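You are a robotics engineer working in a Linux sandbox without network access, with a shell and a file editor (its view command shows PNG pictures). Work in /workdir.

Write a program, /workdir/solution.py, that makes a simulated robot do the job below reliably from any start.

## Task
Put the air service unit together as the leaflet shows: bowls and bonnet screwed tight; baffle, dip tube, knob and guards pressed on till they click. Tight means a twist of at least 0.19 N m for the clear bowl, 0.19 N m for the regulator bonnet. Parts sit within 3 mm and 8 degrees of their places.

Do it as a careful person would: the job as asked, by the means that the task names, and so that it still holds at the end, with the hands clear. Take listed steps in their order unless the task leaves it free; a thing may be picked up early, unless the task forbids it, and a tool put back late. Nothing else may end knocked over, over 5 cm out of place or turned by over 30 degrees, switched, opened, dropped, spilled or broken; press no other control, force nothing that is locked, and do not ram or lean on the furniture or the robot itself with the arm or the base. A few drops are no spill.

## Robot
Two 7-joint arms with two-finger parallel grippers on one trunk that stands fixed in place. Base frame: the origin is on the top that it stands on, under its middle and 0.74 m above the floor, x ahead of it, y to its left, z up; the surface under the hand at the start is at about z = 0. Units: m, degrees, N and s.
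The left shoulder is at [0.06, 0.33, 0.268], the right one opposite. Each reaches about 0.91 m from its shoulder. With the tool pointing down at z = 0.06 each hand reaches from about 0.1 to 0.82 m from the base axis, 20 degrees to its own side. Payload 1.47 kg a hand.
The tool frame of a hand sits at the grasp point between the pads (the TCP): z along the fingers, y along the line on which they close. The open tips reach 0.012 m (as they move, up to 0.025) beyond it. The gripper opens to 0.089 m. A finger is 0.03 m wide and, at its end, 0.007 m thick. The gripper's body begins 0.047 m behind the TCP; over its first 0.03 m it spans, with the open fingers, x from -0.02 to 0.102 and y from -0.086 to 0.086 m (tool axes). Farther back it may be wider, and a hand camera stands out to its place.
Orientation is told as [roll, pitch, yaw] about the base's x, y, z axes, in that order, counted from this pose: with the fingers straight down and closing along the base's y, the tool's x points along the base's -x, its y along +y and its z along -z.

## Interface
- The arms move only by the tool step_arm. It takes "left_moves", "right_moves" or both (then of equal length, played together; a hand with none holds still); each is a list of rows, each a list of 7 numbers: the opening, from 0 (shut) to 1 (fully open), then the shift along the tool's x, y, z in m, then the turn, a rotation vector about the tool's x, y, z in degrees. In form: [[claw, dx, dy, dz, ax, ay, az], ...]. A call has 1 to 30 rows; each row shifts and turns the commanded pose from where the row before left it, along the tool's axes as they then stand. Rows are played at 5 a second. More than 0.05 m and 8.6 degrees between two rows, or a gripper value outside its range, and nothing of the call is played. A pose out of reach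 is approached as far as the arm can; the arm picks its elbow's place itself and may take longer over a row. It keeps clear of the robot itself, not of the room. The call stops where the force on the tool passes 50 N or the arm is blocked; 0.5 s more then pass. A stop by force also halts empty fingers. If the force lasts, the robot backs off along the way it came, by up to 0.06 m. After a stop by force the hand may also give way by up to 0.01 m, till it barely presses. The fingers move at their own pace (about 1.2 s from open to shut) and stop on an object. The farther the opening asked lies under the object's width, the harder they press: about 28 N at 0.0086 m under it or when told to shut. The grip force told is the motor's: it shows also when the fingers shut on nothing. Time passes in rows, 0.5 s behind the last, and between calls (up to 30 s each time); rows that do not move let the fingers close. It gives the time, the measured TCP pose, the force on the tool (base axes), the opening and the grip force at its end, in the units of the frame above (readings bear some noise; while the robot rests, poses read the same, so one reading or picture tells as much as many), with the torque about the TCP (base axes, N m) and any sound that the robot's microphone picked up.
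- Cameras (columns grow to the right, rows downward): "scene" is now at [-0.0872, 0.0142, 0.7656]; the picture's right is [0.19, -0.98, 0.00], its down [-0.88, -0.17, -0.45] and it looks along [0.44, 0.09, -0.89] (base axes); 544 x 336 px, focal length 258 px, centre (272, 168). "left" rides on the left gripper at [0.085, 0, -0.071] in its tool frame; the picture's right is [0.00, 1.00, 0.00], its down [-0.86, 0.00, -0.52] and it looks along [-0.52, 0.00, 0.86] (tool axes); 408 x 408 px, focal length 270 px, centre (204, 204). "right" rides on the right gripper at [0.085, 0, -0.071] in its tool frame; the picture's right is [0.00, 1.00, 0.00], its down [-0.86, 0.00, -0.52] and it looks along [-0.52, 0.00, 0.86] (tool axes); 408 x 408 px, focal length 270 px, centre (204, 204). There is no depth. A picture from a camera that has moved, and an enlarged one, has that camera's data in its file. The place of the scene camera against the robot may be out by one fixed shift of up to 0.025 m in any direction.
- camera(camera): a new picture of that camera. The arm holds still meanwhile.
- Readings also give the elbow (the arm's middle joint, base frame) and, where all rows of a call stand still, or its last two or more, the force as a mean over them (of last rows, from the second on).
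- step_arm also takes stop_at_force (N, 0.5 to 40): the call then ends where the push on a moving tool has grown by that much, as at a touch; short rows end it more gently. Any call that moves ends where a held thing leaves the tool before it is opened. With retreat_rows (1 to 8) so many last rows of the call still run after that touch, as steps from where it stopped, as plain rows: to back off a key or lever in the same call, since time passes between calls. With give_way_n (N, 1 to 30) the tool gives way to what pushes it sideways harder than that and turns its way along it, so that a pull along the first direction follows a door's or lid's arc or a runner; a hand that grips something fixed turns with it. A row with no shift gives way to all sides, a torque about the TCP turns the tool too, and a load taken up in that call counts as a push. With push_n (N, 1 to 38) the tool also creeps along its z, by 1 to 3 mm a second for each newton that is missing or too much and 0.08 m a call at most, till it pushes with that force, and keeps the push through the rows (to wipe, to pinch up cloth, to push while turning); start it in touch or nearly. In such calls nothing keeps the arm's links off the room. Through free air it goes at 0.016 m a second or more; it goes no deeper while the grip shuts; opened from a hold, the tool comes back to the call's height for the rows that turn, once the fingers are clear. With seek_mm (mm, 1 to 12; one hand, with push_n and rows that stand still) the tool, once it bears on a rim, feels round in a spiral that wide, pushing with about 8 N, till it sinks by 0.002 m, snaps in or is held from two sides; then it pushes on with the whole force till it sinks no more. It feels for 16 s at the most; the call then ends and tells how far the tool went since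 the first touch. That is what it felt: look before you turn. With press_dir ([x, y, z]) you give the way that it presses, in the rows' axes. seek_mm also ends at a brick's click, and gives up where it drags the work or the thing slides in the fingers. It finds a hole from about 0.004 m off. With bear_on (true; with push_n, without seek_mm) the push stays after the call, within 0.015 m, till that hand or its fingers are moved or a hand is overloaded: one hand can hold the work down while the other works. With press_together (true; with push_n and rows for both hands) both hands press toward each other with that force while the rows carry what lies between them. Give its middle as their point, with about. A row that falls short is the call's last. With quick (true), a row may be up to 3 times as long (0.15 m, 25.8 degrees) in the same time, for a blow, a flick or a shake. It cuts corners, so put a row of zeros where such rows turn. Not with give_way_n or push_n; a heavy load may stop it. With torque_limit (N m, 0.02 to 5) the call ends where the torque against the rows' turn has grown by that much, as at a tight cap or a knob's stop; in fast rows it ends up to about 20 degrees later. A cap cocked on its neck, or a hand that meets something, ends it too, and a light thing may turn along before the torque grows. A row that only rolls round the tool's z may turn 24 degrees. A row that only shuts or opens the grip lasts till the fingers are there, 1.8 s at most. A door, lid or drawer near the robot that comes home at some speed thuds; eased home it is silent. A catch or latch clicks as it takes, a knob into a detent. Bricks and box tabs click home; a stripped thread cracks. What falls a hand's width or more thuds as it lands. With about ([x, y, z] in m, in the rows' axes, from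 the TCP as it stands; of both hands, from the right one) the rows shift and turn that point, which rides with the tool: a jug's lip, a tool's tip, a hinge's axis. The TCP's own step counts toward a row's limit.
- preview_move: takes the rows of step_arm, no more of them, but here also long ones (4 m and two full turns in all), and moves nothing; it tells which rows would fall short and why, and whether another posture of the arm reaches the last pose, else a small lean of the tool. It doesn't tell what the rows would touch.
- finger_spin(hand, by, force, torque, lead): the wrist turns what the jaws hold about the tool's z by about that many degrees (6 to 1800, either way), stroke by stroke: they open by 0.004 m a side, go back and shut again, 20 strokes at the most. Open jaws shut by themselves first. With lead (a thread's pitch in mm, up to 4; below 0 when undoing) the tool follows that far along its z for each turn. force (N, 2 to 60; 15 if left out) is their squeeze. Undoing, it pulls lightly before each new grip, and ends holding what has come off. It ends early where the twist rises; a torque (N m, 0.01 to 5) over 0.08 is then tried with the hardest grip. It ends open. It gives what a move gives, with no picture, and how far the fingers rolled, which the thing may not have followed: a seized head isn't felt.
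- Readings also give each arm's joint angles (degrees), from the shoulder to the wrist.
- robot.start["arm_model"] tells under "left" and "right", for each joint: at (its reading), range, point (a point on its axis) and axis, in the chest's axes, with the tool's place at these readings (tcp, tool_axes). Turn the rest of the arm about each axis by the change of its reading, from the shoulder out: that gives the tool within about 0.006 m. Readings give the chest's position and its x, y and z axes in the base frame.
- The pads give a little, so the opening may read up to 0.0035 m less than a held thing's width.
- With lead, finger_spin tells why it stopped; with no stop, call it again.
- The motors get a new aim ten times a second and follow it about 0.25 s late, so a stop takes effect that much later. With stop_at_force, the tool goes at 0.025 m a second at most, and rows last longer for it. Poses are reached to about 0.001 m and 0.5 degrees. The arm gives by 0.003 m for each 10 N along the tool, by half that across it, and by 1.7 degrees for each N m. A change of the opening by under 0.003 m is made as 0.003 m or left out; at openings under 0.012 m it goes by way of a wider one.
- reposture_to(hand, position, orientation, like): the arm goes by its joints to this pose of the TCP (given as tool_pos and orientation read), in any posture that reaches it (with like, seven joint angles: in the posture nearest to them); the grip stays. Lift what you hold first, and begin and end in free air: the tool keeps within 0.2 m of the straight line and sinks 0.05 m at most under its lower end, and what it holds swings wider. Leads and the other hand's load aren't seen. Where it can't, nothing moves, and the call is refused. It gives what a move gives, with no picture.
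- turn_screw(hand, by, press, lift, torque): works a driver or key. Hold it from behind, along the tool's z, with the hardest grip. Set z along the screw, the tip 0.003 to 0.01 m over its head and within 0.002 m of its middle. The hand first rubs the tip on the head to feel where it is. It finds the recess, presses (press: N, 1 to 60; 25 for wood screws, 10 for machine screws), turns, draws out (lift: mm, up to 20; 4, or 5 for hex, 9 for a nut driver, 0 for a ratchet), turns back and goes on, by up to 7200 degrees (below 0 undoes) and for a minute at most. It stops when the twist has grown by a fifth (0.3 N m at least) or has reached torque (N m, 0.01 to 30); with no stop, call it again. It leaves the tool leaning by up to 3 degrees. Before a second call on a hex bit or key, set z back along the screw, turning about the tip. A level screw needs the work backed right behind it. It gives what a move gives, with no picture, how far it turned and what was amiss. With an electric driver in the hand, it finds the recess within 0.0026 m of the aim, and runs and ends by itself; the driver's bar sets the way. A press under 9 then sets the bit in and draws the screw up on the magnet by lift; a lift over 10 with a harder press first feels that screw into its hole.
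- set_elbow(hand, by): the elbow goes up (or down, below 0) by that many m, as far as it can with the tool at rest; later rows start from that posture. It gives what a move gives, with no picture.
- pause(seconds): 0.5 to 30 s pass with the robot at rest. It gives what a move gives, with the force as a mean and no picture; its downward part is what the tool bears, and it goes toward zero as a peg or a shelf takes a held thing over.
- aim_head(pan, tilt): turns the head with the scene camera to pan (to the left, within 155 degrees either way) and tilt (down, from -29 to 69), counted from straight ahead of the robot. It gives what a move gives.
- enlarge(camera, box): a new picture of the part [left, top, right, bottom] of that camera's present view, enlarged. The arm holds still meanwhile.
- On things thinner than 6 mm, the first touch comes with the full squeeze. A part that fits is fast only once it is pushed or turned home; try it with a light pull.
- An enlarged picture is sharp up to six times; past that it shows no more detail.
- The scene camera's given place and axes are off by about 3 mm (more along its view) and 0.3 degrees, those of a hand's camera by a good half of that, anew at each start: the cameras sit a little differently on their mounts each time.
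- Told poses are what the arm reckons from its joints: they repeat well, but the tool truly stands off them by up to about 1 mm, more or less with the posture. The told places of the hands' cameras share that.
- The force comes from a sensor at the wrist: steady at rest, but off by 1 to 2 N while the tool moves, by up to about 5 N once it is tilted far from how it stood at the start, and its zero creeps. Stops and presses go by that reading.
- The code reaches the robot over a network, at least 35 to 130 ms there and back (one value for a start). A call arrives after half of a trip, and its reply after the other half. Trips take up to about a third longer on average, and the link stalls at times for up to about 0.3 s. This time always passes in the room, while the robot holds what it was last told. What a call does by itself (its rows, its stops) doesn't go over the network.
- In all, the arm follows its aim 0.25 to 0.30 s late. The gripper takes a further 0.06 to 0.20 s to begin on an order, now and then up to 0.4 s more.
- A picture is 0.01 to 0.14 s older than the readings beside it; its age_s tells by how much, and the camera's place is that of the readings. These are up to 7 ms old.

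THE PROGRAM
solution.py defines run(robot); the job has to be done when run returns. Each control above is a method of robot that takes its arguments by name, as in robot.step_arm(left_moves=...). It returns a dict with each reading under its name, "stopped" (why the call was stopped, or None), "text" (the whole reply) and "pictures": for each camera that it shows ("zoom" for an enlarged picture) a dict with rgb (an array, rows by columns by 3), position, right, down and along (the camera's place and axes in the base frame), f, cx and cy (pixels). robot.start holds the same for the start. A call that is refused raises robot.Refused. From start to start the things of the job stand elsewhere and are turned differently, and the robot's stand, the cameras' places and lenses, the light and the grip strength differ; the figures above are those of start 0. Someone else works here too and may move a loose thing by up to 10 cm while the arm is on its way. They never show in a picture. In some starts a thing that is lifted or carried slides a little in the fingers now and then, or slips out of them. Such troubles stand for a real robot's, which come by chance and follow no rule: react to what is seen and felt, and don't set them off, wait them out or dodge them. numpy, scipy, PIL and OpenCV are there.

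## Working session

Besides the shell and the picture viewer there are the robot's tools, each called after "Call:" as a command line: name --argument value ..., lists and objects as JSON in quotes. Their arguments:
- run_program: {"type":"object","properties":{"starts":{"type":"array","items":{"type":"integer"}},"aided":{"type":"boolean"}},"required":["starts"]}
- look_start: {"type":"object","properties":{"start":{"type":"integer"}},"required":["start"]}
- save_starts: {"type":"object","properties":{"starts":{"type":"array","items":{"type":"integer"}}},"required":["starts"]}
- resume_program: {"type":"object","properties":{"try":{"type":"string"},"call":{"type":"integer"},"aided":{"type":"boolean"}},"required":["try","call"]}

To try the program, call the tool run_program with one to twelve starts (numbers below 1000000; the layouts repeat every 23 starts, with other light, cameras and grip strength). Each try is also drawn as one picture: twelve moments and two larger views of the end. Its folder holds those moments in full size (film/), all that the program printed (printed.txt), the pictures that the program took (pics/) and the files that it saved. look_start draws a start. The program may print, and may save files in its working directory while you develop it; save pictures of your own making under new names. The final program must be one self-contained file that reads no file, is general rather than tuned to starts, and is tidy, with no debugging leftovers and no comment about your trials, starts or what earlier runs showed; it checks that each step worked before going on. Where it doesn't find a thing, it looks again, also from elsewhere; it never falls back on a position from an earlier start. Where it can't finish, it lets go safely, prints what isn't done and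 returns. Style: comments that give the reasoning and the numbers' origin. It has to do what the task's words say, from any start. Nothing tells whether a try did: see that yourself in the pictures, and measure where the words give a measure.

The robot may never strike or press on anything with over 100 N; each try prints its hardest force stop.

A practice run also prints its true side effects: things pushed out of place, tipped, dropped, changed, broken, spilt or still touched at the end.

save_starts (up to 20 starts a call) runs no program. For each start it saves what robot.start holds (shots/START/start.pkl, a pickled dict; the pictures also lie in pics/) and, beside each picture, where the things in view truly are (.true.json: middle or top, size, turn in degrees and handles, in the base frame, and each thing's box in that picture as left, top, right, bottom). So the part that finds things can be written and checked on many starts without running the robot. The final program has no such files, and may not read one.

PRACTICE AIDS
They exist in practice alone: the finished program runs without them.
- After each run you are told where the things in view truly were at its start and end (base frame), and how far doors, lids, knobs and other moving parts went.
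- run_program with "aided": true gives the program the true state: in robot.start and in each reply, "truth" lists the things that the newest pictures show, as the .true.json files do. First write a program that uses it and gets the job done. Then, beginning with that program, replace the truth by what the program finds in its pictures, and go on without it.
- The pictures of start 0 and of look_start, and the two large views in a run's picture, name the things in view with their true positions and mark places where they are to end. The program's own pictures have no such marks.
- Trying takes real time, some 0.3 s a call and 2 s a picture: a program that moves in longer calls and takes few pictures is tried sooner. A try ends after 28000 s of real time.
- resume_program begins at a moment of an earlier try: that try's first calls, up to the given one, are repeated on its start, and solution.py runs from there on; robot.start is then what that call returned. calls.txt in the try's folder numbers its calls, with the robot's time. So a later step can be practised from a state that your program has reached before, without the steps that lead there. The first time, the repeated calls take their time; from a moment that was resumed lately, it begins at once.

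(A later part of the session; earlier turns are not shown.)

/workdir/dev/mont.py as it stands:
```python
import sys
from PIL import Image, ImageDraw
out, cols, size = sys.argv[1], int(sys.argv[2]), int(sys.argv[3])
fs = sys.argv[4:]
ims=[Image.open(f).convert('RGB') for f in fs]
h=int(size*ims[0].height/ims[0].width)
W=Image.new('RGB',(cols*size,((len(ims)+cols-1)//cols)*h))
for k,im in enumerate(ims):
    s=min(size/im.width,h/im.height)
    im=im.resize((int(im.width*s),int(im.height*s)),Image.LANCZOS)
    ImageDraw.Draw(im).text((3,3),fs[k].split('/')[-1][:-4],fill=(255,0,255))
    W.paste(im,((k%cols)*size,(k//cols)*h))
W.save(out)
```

Call:
resume_program --try "012_start1" --call 103 --aided true

```text
start 1: the program crashed; ended at 142 s after 32 calls; force stops 0; side effects: none; picture: runs/013_start1/film.png
truly, at the start (base frame, m): swirl ring middle [0.444, 0.126, 0.005], turned 136.0 degrees; filter element middle [0.231, 0.245, 0.017], turned -8.0 degrees; poppet spring middle [0.49, -0.34, 0.008], turned -66.0 degrees; brass poppet middle [0.368, -0.414, 0.009], turned 42.0 degrees; regulator diaphragm middle [0.261, 0.074, 0.01], turned 53.0 degrees; main spring middle [0.11, -0.014, 0.018], turned -66.0 degrees; spring button middle [0.423, -0.122, 0.006], turned -125.0 degrees; filter baffle middle [0.386, 0.337, 0.009], turned 111.0 degrees; clear bowl middle [0.419, 0.024, 0.022], turned 75.0 degrees; bowl guard middle [0.472, 0.22, 0.026], turned -63.0 degrees; clear bowl middle [0.234, -0.068, 0.022], turned -67.0 degrees; bowl guard middle [0.237, 0.17, 0.026], turned -128.0 degrees; regulator knob middle [0.431, -0.25, 0.011], turned -159.0 degrees; dip tube middle [0.427, -0.344, 0.009], turned -119.0 degrees; leaflet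 middle [0.627, -0.06, 0.133], turned -90.0 degrees
truly, at the end (base frame, m): swirl ring middle [0.347, 0.028, 0.071], turned 137.0 degrees; filter element middle [0.348, 0.028, 0.093], turned -72.0 degrees; poppet spring middle [0.49, -0.34, 0.008], turned -66.0 degrees; brass poppet middle [0.368, -0.414, 0.009], turned 42.0 degrees; regulator diaphragm middle [0.261, 0.074, 0.01], turned 53.0 degrees; main spring middle [0.11, -0.014, 0.018], turned -66.0 degrees; spring button middle [0.423, -0.122, 0.006], turned -125.0 degrees; filter baffle middle [0.348, 0.028, 0.119], turned 112.0 degrees; clear bowl middle [0.419, 0.024, 0.022], turned 75.0 degrees; bowl guard middle [0.472, 0.22, 0.026], turned -63.0 degrees; clear bowl middle [0.234, -0.068, 0.022], turned -67.0 degrees; bowl guard middle [0.237, 0.17, 0.026], turned -128.0 degrees; regulator knob middle [0.431, -0.25, 0.011], turned -159.0 degrees; dip tube middle [0.427, -0.344, 0.009], turned -119.0 degrees; leaflet middle [0.627, -0.06, 0.133], turned -90.0 degrees; stroke adjuster middle [0.368, -0.745, 0.036], turned -90.0 degrees
ed', 'text', 'clock', "left joints allow a turn about the tool's z of", 'chest position', 'chest axes', 'head pan, tilt', 'truth', 'pictures']
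#120 15 [0.166, -0.7242, 0.9088] [-3.5, 3.3, 14.1]
#121    TRUE swirl ring [347.0, 28.0, 71.0] [66.0, 76.0] 0
#121    TRUE filter element [348.0, 28.0, 93.0] [76.0, 110.0] 0
#121    TRUE filter baffle [348.0, 28.0, 120.0] [111.0, 128.0] 0
#122    ~ step_arm 126.2000 [0.3473, 0.0277, 0.1394] F [-8.2, 7.1, 22.0] gap 0.0180  ['heard: snap']
#122 TEXT ['clock: 126.2', 'heard: snap'] ['stopped', 'text', 'clock', "left joints allow a turn about the tool's z of", 'chest position', 'chest axes', 'head pan, tilt', 'heard', 'truth', 'pictures']
#122 22 [0.27, -0.82, -1.49] [-8.2, 7.1, 22.0]
#123    TRUE swirl ring [347.0, 28.0, 71.0] [66.0, 76.0] 0
#123    TRUE filter element [348.0, 28.0, 93.0] [76.0, 110.0] 0
#123    TRUE filter baffle [348.0, 28.0, 119.0] [110.0, 127.0] 0
#124 TEXT ['clock: 128.9'] ['stopped', 'text', 'clock', "left joints allow a turn about the tool's z of", 'chest position', 'chest axes', 'head pan, tilt', 'truth', 'pictures']
#124 30 [0.27, -0.82, -1.59] [-11.1, 9.9, 29.3]
#125    TRUE swirl ring [347.0, 28.0, 71.0] [66.0, 76.0] 0
#125    TRUE filter element [348.0, 28.0, 93.0] [76.0, 110.0] 0
#125    TRUE filter baffle [348.0, 28.0, 119.0] [110.0, 127.0] 0
#126 TEXT ['clock: 131.5'] ['stopped', 'text', 'clock', "left joints allow a turn about the tool's z of", 'chest position', 'chest axes', 'head pan, tilt', 'truth', 'pictures']
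#126 36 [0.37, -0.82, -1.59] [-13.2, 12.6, 35.6]
#127    TRUE swirl ring [347.0, 28.0, 71.0] [66.0, 76.0] 0
#127    TRUE filter element [348.0, 28.0, 93.0] [76.0, 110.0] 0
#127    TRUE filter baffle [348.0, 28.0, 119.0] [110.0, 127.0] 0
#128 in hand baffle [-1.65, -0.29, 1.13] 3.5026 0.6577 18.0000
#131    TRUE swirl ring [347.0, 28.0, 71.0] [66.0, 76.0] 0
#131    TRUE filter element [348.0, 28.0, 93.0] [76.0, 110.0] 0
#131    TRUE filter baffle [348.0, 28.0, 119.0] [110.0, 127.0] 0
#135 not in place guard [0.4424, 0.2051, 0.0256]
Traceback (most recent call last):
  File "solution.py", line 1687, in run
    f.take(part,pick)
    ~~~~~~^^^^^^^^^^^
  File "solution.py", line 1470, in take
    raise Trouble("things have moved")
<run_path>.Trouble: things have moved
```

```bash
cd /workdir && ls runs/013_start1/pics | grep png | tail -4; head -30 runs/013_start1/printed.txt | cut -c1-200 | grep -v TRUE | tail -12; python3 dev/mont.py pics/a.png 2 500 $(ls runs/013_start1/pics/*.png | tail -2); grep -o '"left joints allow[^]]*]' -r runs/013_start1 | head -1
```

```text
148_left.png
149_zoom.png
152_left.png
157_right.png
#116 in hand baffle [-0.0655, 0.1269, 0.1549] 0.0299 0.9368 18.0000
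#118 TEXT ['clock: 120.9'] ['stopped', 'text', 'clock', "left joints allow a turn about the tool's z of", 'chest position', 'chest axes', 'head pan, tilt', 'truth', 'pictures']
#118 8 [0.17, -0.52, 1.21] [-2.3, 1.1, 8.2]
#120 TEXT ['clock: 123.6'] ['stopped', 'text', 'clock', "left joints allow a turn about the tool's z of", 'chest position', 'chest axes', 'head pan, tilt', 'truth', 'pictures']
#120 15 [0.166, -0.7242, 0.9088] [-3.5, 3.3, 14.1]
#122    ~ step_arm 126.2000 [0.3473, 0.0277, 0.1394] F [-8.2, 7.1, 22.0] gap 0.0180  ['heard: snap']
#122 TEXT ['clock: 126.2', 'heard: snap'] ['stopped', 'text', 'clock', "left joints allow a turn about the tool's z of", 'chest position', 'chest axes', 'head pan, tilt', 'heard', 'truth', 'pictures']
#122 22 [0.27, -0.82, -1.49] [-8.2, 7.1, 22.0]
#124 TEXT ['clock: 128.9'] ['stopped', 'text', 'clock', "left joints allow a turn about the tool's z of", 'chest position', 'chest axes', 'head pan, tilt', 'truth', 'pictures']
#124 30 [0.27, -0.82, -1.59] [-11.1, 9.9, 29.3]
#126 TEXT ['clock: 131.5'] ['stopped', 'text', 'clock', "left joints allow a turn about the tool's z of", 'chest position', 'chest axes', 'head pan, tilt', 'truth', 'pictures']
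#126 36 [0.37, -0.82, -1.59] [-13.2, 12.6, 35.6]
runs/013_start1/printed.txt:"left joints allow a turn about the tool's z of", 'chest position', 'chest axes', 'head pan, tilt', 'truth', 'pictures']
```

View /workdir/pics/a.png

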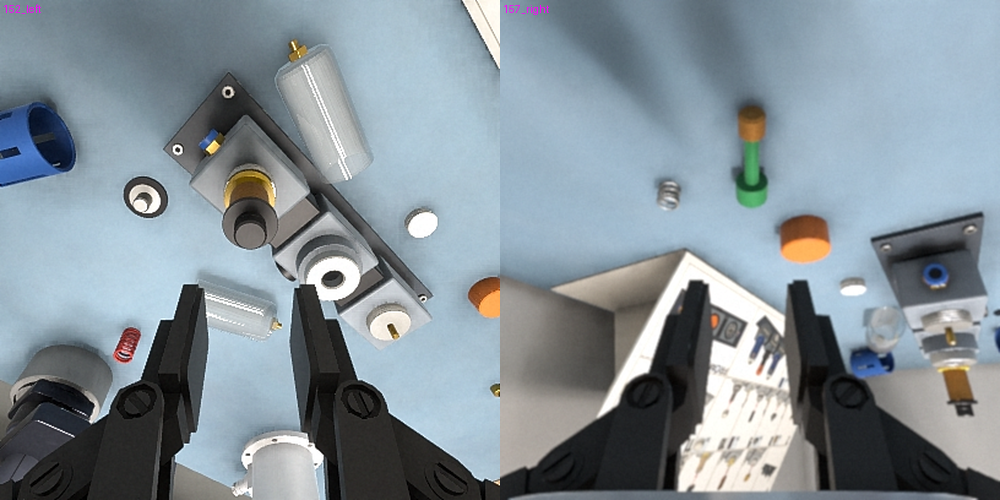

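```bash
cd /workdir && ls && wc -l src/* dev/* && cat build.sh
```

```text
__pycache__
build.sh
dev
pics
runs
shots
solution.py
src
start0
   120 src/10_geometry.py
   132 src/20_parts.py
   190 src/30_edges.py
    86 src/40_room.py
   382 src/50_arm.py
   158 src/55_seeing.py
    74 src/60_setup.py
    66 src/65_bench.py
   182 src/70_plan.py
   151 src/80_handling.py
    62 src/90_job.py
    75 dev/base.py
    38 dev/e1.py
    39 dev/e2.py
    29 dev/e3.py
    30 dev/e4.py
    20 dev/e5.py
    24 dev/e6.py
    10 dev/e7.py
    22 dev/e8.py
    65 dev/kin0.py
    62 dev/log.py
    13 dev/mont.py
    18 dev/ortho.py
    41 dev/ov.py
    27 dev/rect.py
    20 dev/t_plan.py
    19 dev/t_rec.py
    28 dev/tri.py
    52 dev/util.py
  2235 total
#!/bin/bash
cd /workdir; cat src/*.py "$@" > solution.py; python3 -m py_compile solution.py && wc -l solution.py
```

```bash
cd /workdir && cat src/10_geometry.py src/20_parts.py src/30_edges.py
```

```text
import math
from dataclasses import dataclass
from functools import cache

import cv2
import numpy as np
from scipy.ndimage import binary_fill_holes
from scipy.optimize import least_squares
from scipy.sparse.csgraph import dijkstra
from scipy.spatial import ConvexHull
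from scipy.spatial.transform import Rotation

MM = 0.001
X, Y, Z = np.eye(3)
TOOL_DOWN = np.diag([-1.0, 1.0, -1.0])   # the pose that the robot calls [0, 0, 0]


class Trouble(Exception):
    """A step went wrong in a way that a new attempt may mend."""


# ---------------------------------------------------------------- geometry

def norm(v):
    return float(np.linalg.norm(v))


def unit(v):
    return np.asarray(v, float) / norm(v)


def flat(v):
    """The level part of a vector or point."""
    return np.array([v[0], v[1], 0.0])


def heading(degrees):
    return np.array([math.cos(math.radians(degrees)), math.sin(math.radians(degrees)), 0.0])


def turn(axis, degrees):
    return Rotation.from_rotvec(unit(axis) * degrees, degrees=True).as_matrix()


def angle(a, b):
    return math.degrees(math.atan2(norm(np.cross(a, b)), float(np.dot(a, b))))


def swing(a, b):
    """The shortest rotation that takes direction a to direction b."""
    axis = np.cross(a, b)
    return np.eye(3) if norm(axis) < 1e-9 else turn(axis, angle(a, b))


def frame(z, x):
    """Axes with the given z, and x as near to the given one as it can be."""
    z = unit(z)
    if norm(np.cross(z, x)) < 1e-9:
        x = np.roll(z, 1) * [1, -1, 1]
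    x = unit(x - np.dot(x, z) * z)
    return np.stack([x, np.cross(z, x), z], 1)


def circle(axis, count):
    """Unit vectors all round an axis."""
    a = np.linspace(0, 2 * np.pi, count, endpoint=False)
    return np.stack([np.cos(a), np.sin(a), 0 * a], 1) @ frame(axis, X).T


def spaced(a, b, count):
    return np.linspace(np.asarray(a, float), np.asarray(b, float), count)


class Box:
    def __init__(self, low, high, origin=np.zeros(3), axes=np.eye(3)):
        low, high = np.array(low, float), np.array(high, float)
        self.centre, self.axes, self.half = origin + axes @ (low + high) / 2, axes, (high - low) / 2
        self.reach = norm(self.half)

    def distance(self, points):
        d = np.abs((points - self.centre) @ self.axes) - self.half
        return np.linalg.norm(np.maximum(d, 0), axis=-1) + np.minimum(d.max(-1), 0)

    def points(self):
        return self.centre + (np.mgrid[-1:1:5j, -1:1:5j, -1:1:5j].reshape(3, -1).T * self.half) @ self.axes.T


class Rod:
    """A solid cylinder between two points."""

    def __init__(self, a, b, radius):
        a, b = np.array(a, float), np.array(b, float)
        self.centre, self.axis, self.radius, self.half = (a + b) / 2, unit(b - a), radius, norm(b - a) / 2
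        self.reach = math.hypot(radius, self.half)

    def distance(self, points):
        d = points - self.centre
        along = d @ self.axis
        out = np.sqrt(np.maximum((d * d).sum(-1) - along * along, 0)) - self.radius
        over = np.abs(along) - self.half
        return np.hypot(np.maximum(out, 0), np.maximum(over, 0)) + np.minimum(np.maximum(out, over), 0)

    def points(self):
        along = np.linspace(-self.half, self.half, 6)[:, None, None] * self.axis
        return (self.centre + along + self.radius * circle(self.axis, 16)).reshape(-1, 3)


def distance_to(solids, points, within=0.08):
    """Distance of each point from the nearest solid, exact up to `within`."""
    cloud = points.reshape(-1, 3)
    low, high = cloud.min(0), cloud.max(0)
    best = np.full(len(cloud), within)
    for solid in solids:
        reach = solid.reach + within
        if norm(solid.centre - np.clip(solid.centre, low, high)) < reach:
            near = ((cloud - solid.centre) ** 2).sum(1) < reach ** 2
            best[near] = np.minimum(best[near], solid.distance(cloud[near]))
    return best.reshape(points.shape[:-1])


# ---------------------------------------------------------------- the parts

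class Shape:
    """A turned part, given by its outer profile: (radius, height) in mm from the foot up."""

    def __init__(self, *profile):
        points = np.array([(0, profile[0][1]), *profile, (0, profile[-1][1])], float) * MM
        self.r, self.h = points.T
        self.height, self.radius = self.h[-1], self.r.max()
        self.diagonal = math.hypot(2 * self.radius, self.height)
        levels = np.linspace(0, self.height, 200)
        self.bulk = float(np.average(levels, weights=self.radius_at(levels) ** 2))   # height of its middle

    def radius_at(self, h):
        return np.interp(h, self.h + np.arange(len(self.h)) * 1e-9, self.r, left=0, right=0)

    def widest(self, low, high):
        return float(self.radius_at(np.linspace(low, high, 40)).max())

    def solids(self, base, axis):
        steps = [i for i in range(len(self.h) - 1) if self.h[i + 1] - self.h[i] > 1.4 * MM]
        tops = [self.h[i] for i in steps[1:]] + [self.height]
        feet = [self.h[0]] + tops[:-1]
        return [Rod(base + foot * axis, base + top * axis, max(self.r[i], self.r[i + 1]))
                for i, foot, top in zip(steps, feet, tops)]

    def surface(self, base, axis, around=16):
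        """Points on the profile's corners, all the way round."""
        return base + self.h[1:-1, None, None] * axis + self.r[1:-1, None, None] * circle(axis, around)

    def lift(self, axis):
        """How high the foot's middle is when the part rests on the table with this axis."""
        return float((self.r * norm(flat(axis)) - self.h * axis[2]).max())

    def rests(self):
        """The tilts at which it can rest: the sides of its section's hull that have the middle
        of its bulk well over them."""
        section = np.stack([np.concatenate([self.r, -self.r]), np.tile(self.h, 2)], 1)
        hull, tilts = ConvexHull(section), set()
        for (a, b), (across, along, offset) in zip(section[hull.simplices], hull.equations):
            over = np.dot([0, self.bulk] - a, unit(b - a))
            if min(over, norm(b - a) - over) > 0.1 * abs(self.bulk * along + offset):
                tilts.add(round(math.degrees(math.atan2(abs(across), -along))))
        return sorted(tilts)

    def outline(self, base, axis, eye, pitch):
        """Points about `pitch` apart on the silhouette seen from `eye`, and their tangents."""
        axes = frame(axis, eye - base)
        ex, _, ez = (eye - base) @ axes
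        r, h = self.r, self.h
        length = np.hypot(np.diff(r), np.diff(h))
        tr, th = np.diff(r) / length, np.diff(h) / length
        found = []
        for i in range(len(length)):
            # A cone's flank shows as the two lines along which the view grazes it.
            cos = (r[i] + tr[i] * (ez - h[i]) / th[i]) / max(ex, 1e-9) if th[i] > 0 else 2
            if abs(cos) < 1:
                s = np.arange(pitch / 2, length[i], pitch)
                for sin in (math.sqrt(1 - cos * cos), -math.sqrt(1 - cos * cos)):
                    tangent = np.array([tr[i] * cos, tr[i] * sin, th[i]])
                    points = [r[i] * cos, r[i] * sin, h[i]] + s[:, None] * tangent
                    found.append(np.hstack([points, np.tile(tangent, (len(s), 1))]))
            # An outer corner shows where one of its faces is turned to the eye and one away.
            if i > 0 and tr[i - 1] * th[i] - th[i - 1] * tr[i] > 0:
                a = np.linspace(0, 2 * np.pi, max(12, int(2 * np.pi * r[i] / pitch)), endpoint=False)
                facing = [th[k] * (ex * np.cos(a) - r[i]) - tr[k] * (ez - h[i]) > 0 for k in (i - 1, i)]
                a = a[facing[0] != facing[1]]
                found.append(np.stack([r[i] * np.cos(a), r[i] * np.sin(a), h[i] + 0 * a,
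                                       -np.sin(a), np.cos(a), 0 * a], 1))
        found = np.vstack(found)
        rays = [ex, 0, ez] - found[:, :3]
        rays /= np.linalg.norm(rays, axis=1, keepdims=True)
        steps = np.linspace(0, 1, 48)[1:] ** 1.5 * self.diagonal
        way = found[:, None, :3] + steps[:, None] * rays[:, None]
        hidden = (np.hypot(way[..., 0], way[..., 1]) < self.radius_at(way[..., 2]) - 0.1 * MM).any(1)
        return base + found[~hidden, :3] @ axes.T, found[~hidden, 3:] @ axes.T


class Kind:
    """A kind of part. `hold` is how high above its foot the fingertips are when it is held for
    fitting (mm); the keywords bound the shares of the colours that it shows in a picture."""

    def __init__(self, name, profile, hold, reversible=False, **colours):
        self.name, self.shape, self.hold, self.reversible = name, Shape(*profile), hold * MM, reversible
        self.colours = dict(red=(0, 0.02), warm=(0, 0.02), green=(0, 0.02), blue=(0, 0.02)) | colours
        self.rests = [tilt for tilt in self.shape.rests() if tilt <= 90 or not reversible]

    def likeness(self, shares):
        amiss = sum(max(low - shares[colour], shares[colour] - high, 0) for colour, (low, high) in self.colours.items())
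        return math.exp(-amiss / 0.1)


# Outlines and colours as measured in enlarged pictures of the parts. Brass may glare nearly white.
MUCH, SOME, LITTLE = (0.35, 1), (0, 0.35), (0, 0.12)
RING = Kind("swirl ring", [(16.3, 0), (17, 0.7), (17, 9.3), (16.3, 10)], 2, True, warm=MUCH)
ELEMENT = Kind("filter element", [(12.4, 0), (13, 0.6), (13, 33.4), (12.4, 34)], 12, True, warm=MUCH, red=LITTLE)
BAFFLE = Kind("baffle", [(16, 0), (16, 3), (9, 3), (9, 16), (8, 17)], 5, dark=(0.25, 1))
DIP_TUBE = Kind("dip tube", [(9.5, 0), (10, 0.5), (10, 13.5), (9.5, 14), (4, 14), (4, 48), (6.4, 48), (7, 48.6),
                             (7, 58.8), (5.8, 60)], 44, green=MUCH, warm=SOME)
POPPET_SPRING = Kind("poppet spring", [(6.8, 0), (7.3, 0.7), (7.3, 14.3), (6.8, 15)], 7, True)
POPPET = Kind("poppet", [(6.8, 0), (7.3, 0.5), (7.3, 9.5), (6.8, 10), (3, 10), (3, 17), (2, 18)], 11, warm=(0.08, 1))
DIAPHRAGM = Kind("diaphragm", [(20, 0), (20, 2.5), (14, 2.5), (14, 4.6), (13.6, 5), (7, 5), (7, 17.3), (5.3, 19)], 7,
                 dark=(0.25, 1))
MAIN_SPRING = Kind("main spring", [(9.5, 0), (10.4, 1.2), (10.4, 34.8), (9.5, 36)], 14, True, red=MUCH, warm=SOME)
BUTTON = Kind("spring button", [(12.5, 0), (13, 0.5), (13, 10), (12, 11)], 2, dark=LITTLE)
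BONNET = Kind("bonnet", [(24.3, 0), (25, 0.7), (25, 18), (17.5, 26), (17.5, 63.3), (16.8, 64), (6, 64), (6, 74.5),
                         (4.5, 76)], 34, dark=MUCH)
KNOB = Kind("knob", [(18.3, 0), (19, 0.7), (19, 20.5), (17.5, 22)], 4, warm=MUCH, red=SOME)
BOWL = Kind("bowl", [(22, 0), (22, 82), (20.5, 86), (15, 89), (6, 89.5), (6, 93.5), (3, 93.5), (3, 99)], 52,
            warm=LITTLE, dark=LITTLE)
GUARD = Kind("guard", [(25.2, 0), (25.6, 0.4), (25.6, 63.6), (25.2, 64)], 40, True, blue=MUCH)


class Part:
    """One part: where its foot is and which way it points, if that is known. While a hand holds
    it, `grip` tells the same in the tool's axes."""

    def __init__(self, kind):
        self.kind, self.shape = kind, kind.shape
        self.base = self.axis = self.hand = self.grip = None
        self.fitted = False

    def solids(self):
        return self.shape.solids(self.base, self.axis)

    def middle(self):
        return self.base + self.axis * self.shape.height / 2

    def silhouette(self, view):
        return view.silhouette(self.shape, self.base, self.axis)


# ---------------------------------------------------------------- pictures and edges

class View:
    """A camera's place and lens; `fix` is its mounting error (shift, turn) in its own axes."""

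    def __init__(self, eye, axes, f, middle, size, fix):
        self.told_eye, self.told_axes, self.f = np.array(eye, float), np.array(axes, float), f
        self.middle, self.size = np.array(middle, float), np.array(size)
        self.mount(fix)

    def mount(self, fix):
        self.eye = self.told_eye + self.told_axes @ fix[:3]
        self.axes = self.told_axes @ Rotation.from_rotvec(fix[3:]).as_matrix()

    def shrunk(self, times):
        return View(self.eye, self.axes, self.f / times, self.middle / times, (self.size + times // 2) // times, np.zeros(6))

    def depth(self, points):
        return (points - self.eye) @ self.axes[:, 2]

    def pixels(self, points):
        d = (points - self.eye) @ self.axes
        return self.middle + self.f * d[..., :2] / np.maximum(d[..., 2:], 1e-3)

    def ground(self, pixels, z=0.0):
        """Where the rays through these pixels meet the level z."""
        d = (np.asarray(pixels, float) - self.middle) / self.f
        rays = np.concatenate([d, np.ones_like(d[..., :1])], -1) @ self.axes.T
        return self.eye + rays * (z - self.eye[2]) / np.minimum(rays[..., 2:], -1e-3)

    def grain(self, point):
        """The size of a pixel at that point, in m."""
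        return max(float(self.depth(point)), 0.02) / self.f

    def inside(self, pixels, border=0):
        return ((pixels > border) & (pixels < self.size - border)).all(-1)

    def normals(self, points, tangents):
        at = self.pixels(points)
        along = self.pixels(points + 1e-4 * tangents) - at
        along /= np.linalg.norm(along, axis=1, keepdims=True) + 1e-12
        return at, along[:, ::-1] * [1, -1]

    def visible(self, points, screens):
        """Which points lie in the picture with none of the solids in front of them."""
        seen = self.inside(self.pixels(points), 4) & (self.depth(points) > 0.02)
        if screens and len(points):
            rays = self.eye - points
            rays /= np.linalg.norm(rays, axis=1, keepdims=True)
            way = points[:, None] + rays[:, None] * np.linspace(0.04, 0.37, 44)[:, None] ** 2
            seen &= distance_to(screens, way, 0.002).min(1) > 0
        return seen

    def patch(self, clouds):
        """The pixels that the hulls of these clouds of points cover."""
        mask = np.zeros(self.size[::-1], np.uint8)
        for cloud in clouds:
            cloud = cloud[self.depth(cloud) > 0.02]
            if len(cloud):
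                corners = np.clip(self.pixels(cloud) - 0.5, -2e4, 2e4) * 8
                cv2.fillConvexPoly(mask, cv2.convexHull(corners.round().astype(np.int32)), 1, shift=3)
        return mask > 0

    def silhouette(self, shape, base, axis):
        rings = shape.surface(base, axis, 20)
        return self.patch(np.concatenate([rings[:-1], rings[1:]], 1))

    def box_round(self, points):
        """The smallest enlargement box that shows these points; past six times it gains nothing."""
        at = np.clip(self.pixels(points.reshape(-1, 3)), 0, self.size)
        half = self.size * np.clip(((at.max(0) - at.min(0)) / self.size).max(), 1 / 6, 0.98) / 2
        centre = np.clip((at.max(0) + at.min(0)) / 2, half, self.size - half)
        return [int(round(c)) for c in (*(centre - half), *(centre + half))]


class Picture(View):
    def __init__(self, told, fix=np.zeros(6)):
        super().__init__(told["position"], np.array([told["right"], told["down"], told["along"]]).T,
                         told["f"], (told["cx"], told["cy"]), told["rgb"].shape[1::-1], fix)
        self.rgb = told["rgb"]
        self.smooth = cv2.GaussianBlur(self.rgb.astype(np.float32), (0, 0), 0.8)

    def colours(self, pixels):
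        at = np.asarray(pixels - 0.5, np.float32).reshape(len(pixels), -1, 2)
        found = cv2.remap(self.smooth, at, None, cv2.INTER_LINEAR, borderMode=cv2.BORDER_REPLICATE)
        return found.reshape(*pixels.shape[:-1], 3)

    def edges(self, at, normals, width):
        """Offset along each normal to the likeliest edge within `width` pixels, and its contrast."""
        t = np.arange(-width - 1, width + 1.01, 0.5)
        line = at[:, None] + t[:, None] * normals[:, None]
        sideways = (normals[:, ::-1] * [1, -1])[:, None]
        seen = sum(self.colours(line + k * sideways) for k in (-1.5, 0, 1.5)) / 3
        slope = np.linalg.norm(seen[:, 2:] - seen[:, :-2], axis=2)
        t = t[2:-2]
        left, mid, right = slope[:, :-2], slope[:, 1:-1], slope[:, 2:]
        # Past some contrast an edge is simply there, and the nearer one wins over a brighter one.
        merit = (mid >= left) * (mid > right) * mid / (mid + 6) * np.exp(-(t / width) ** 2)
        best = (np.arange(len(at)), merit.argmax(1))
        bend = np.minimum(left[best] - 2 * mid[best] + right[best], -1e-6)
        offset = t[best[1]] + np.clip(0.25 * (left[best] - right[best]) / bend, -0.25, 0.25)
        return offset, mid[best] * (merit[best] > 0)

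    def edge_maps(self):
        """How much of an edge there is at each pixel, for twelve directions of its normal."""
        gx, gy = (cv2.Sobel(self.smooth, cv2.CV_32F, *d, scale=1 / 8) for d in ((1, 0), (0, 1)))
        xx, xy, yy = (gx * gx).sum(2), (gx * gy).sum(2), (gy * gy).sum(2)
        across = [np.sqrt(np.maximum(xx * math.cos(a) ** 2 + xy * math.sin(2 * a) + yy * math.sin(a) ** 2, 0))
                  for a in np.arange(12) * np.pi / 12]
        maps = [np.maximum(across[k] - across[k - 6], 0) for k in range(12)]
        return [cv2.GaussianBlur(cv2.dilate(m / (m + 4), np.ones((3, 3))), (0, 0), 1.2) for m in maps]

    def best_shift(self, maps, points, tangents, reach):
        """The shift in pixels, up to `reach`, that lays these edges best on the picture's."""
        at, normals = self.normals(points, tangents)
        keep = self.inside(at, 2)
        slots = np.round(np.arctan2(normals[:, 1], normals[:, 0]) * 12 / np.pi).astype(int) % 12
        padded = [np.pad(m, reach, constant_values=0.1) for m in maps]
        votes = np.zeros((2 * reach + 1,) * 2, np.float32)
        for (u, v), k in zip(at[keep].astype(int), slots[keep]):
            votes += padded[k][v:v + 2 * reach + 1, u:u + 2 * reach + 1]
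        v, u = np.unravel_index(votes.argmax(), votes.shape)
        return np.array([u - reach, v - reach]), votes[v, u] / max(len(at), 1)


def shifts(directions, sigma):
    return [(np.concatenate([d, np.zeros(3)]), sigma) for d in directions]


def turns(directions, degrees):
    return [(np.concatenate([np.zeros(3), d]), math.radians(degrees)) for d in directions]


def fit_edges(pictures, model, pivot, freedoms, widths=(6, 4, 3, 2, 2)):
    """Move a rigid model onto the pictures' edges.

    model(picture, shift, rotation) gives its visible edge points and tangents after it was
    turned about `pivot` and shifted; `freedoms` are the motions allowed, each with how far it is
    likely to go. Returns the shift, the rotation and the share of the edges that were found.
    """
    twists = np.array([twist * sigma for twist, sigma in freedoms])
    amount, share = np.zeros(len(twists)), 0.0
    for width in widths:
        motion = amount @ twists
        normal, pull, hits = np.eye(len(twists)), -amount, []
        for picture in pictures:
            points, tangents = model(picture, motion[:3], Rotation.from_rotvec(motion[3:]).as_matrix())
            if len(points) < 8:
                continue
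            at, normals = picture.normals(points, tangents)
            offset, contrast = picture.edges(at, normals, width)
            arms = points - pivot - motion[:3]
            slopes = np.stack([((picture.pixels(points + 1e-3 * (t[:3] + np.cross(t[3:], arms))) - at)
                                * normals).sum(1) / 1e-3 for t in twists], 1)
            weight = contrast / (contrast + 6) / (1 + (2.5 * offset / width) ** 2) ** 2
            normal += slopes.T @ (weight[:, None] * slopes)
            pull = pull + slopes.T @ (weight * offset)
            hits.append((contrast > 3) & (np.abs(offset) < 1.5))
        amount = amount + np.linalg.solve(normal, pull)
        share = float(np.concatenate(hits).mean()) if hits else 0.0
    motion = amount @ twists
    return motion[:3], Rotation.from_rotvec(motion[3:]).as_matrix(), share


def fit_shape(pictures, shape, base, axis, freedoms, screens=(), **how):
    """The pose near (base, axis) at which a turned shape fits the pictures, and how well."""
    pivot = base + axis * shape.height / 2

    def model(picture, shift, rotation):
        points, tangents = shape.outline(pivot + shift + rotation @ (base - pivot), rotation @ axis,
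                                         picture.eye, 3 * picture.grain(pivot))
        seen = picture.visible(points, screens)
        return points[seen], tangents[seen]

    shift, rotation, share = fit_edges(pictures, model, pivot, freedoms, **how)
    return pivot + shift + rotation @ (base - pivot), rotation @ axis, share


def search_shape(picture, shape, base, axis, reach, yaws=(0,)):
    """Slide (and turn) a shape over the level it rests on to where its outline fits best."""
    pivot, maps, tries = base + axis * shape.height / 2, picture.edge_maps(), []
    for yaw in yaws:
        turned = turn(Z, yaw) @ axis
        edges = shape.outline(pivot - turned * shape.height / 2, turned, picture.eye, 4 * picture.grain(pivot))
        shift, merit = picture.best_shift(maps, *edges, int(reach / picture.grain(pivot)))
        tries.append((merit, picture.ground(picture.pixels(pivot) + shift, pivot[2]), turned))
    _, pivot, axis = max(tries, key=lambda t: t[0])
    return pivot - axis * shape.height / 2, axis
```

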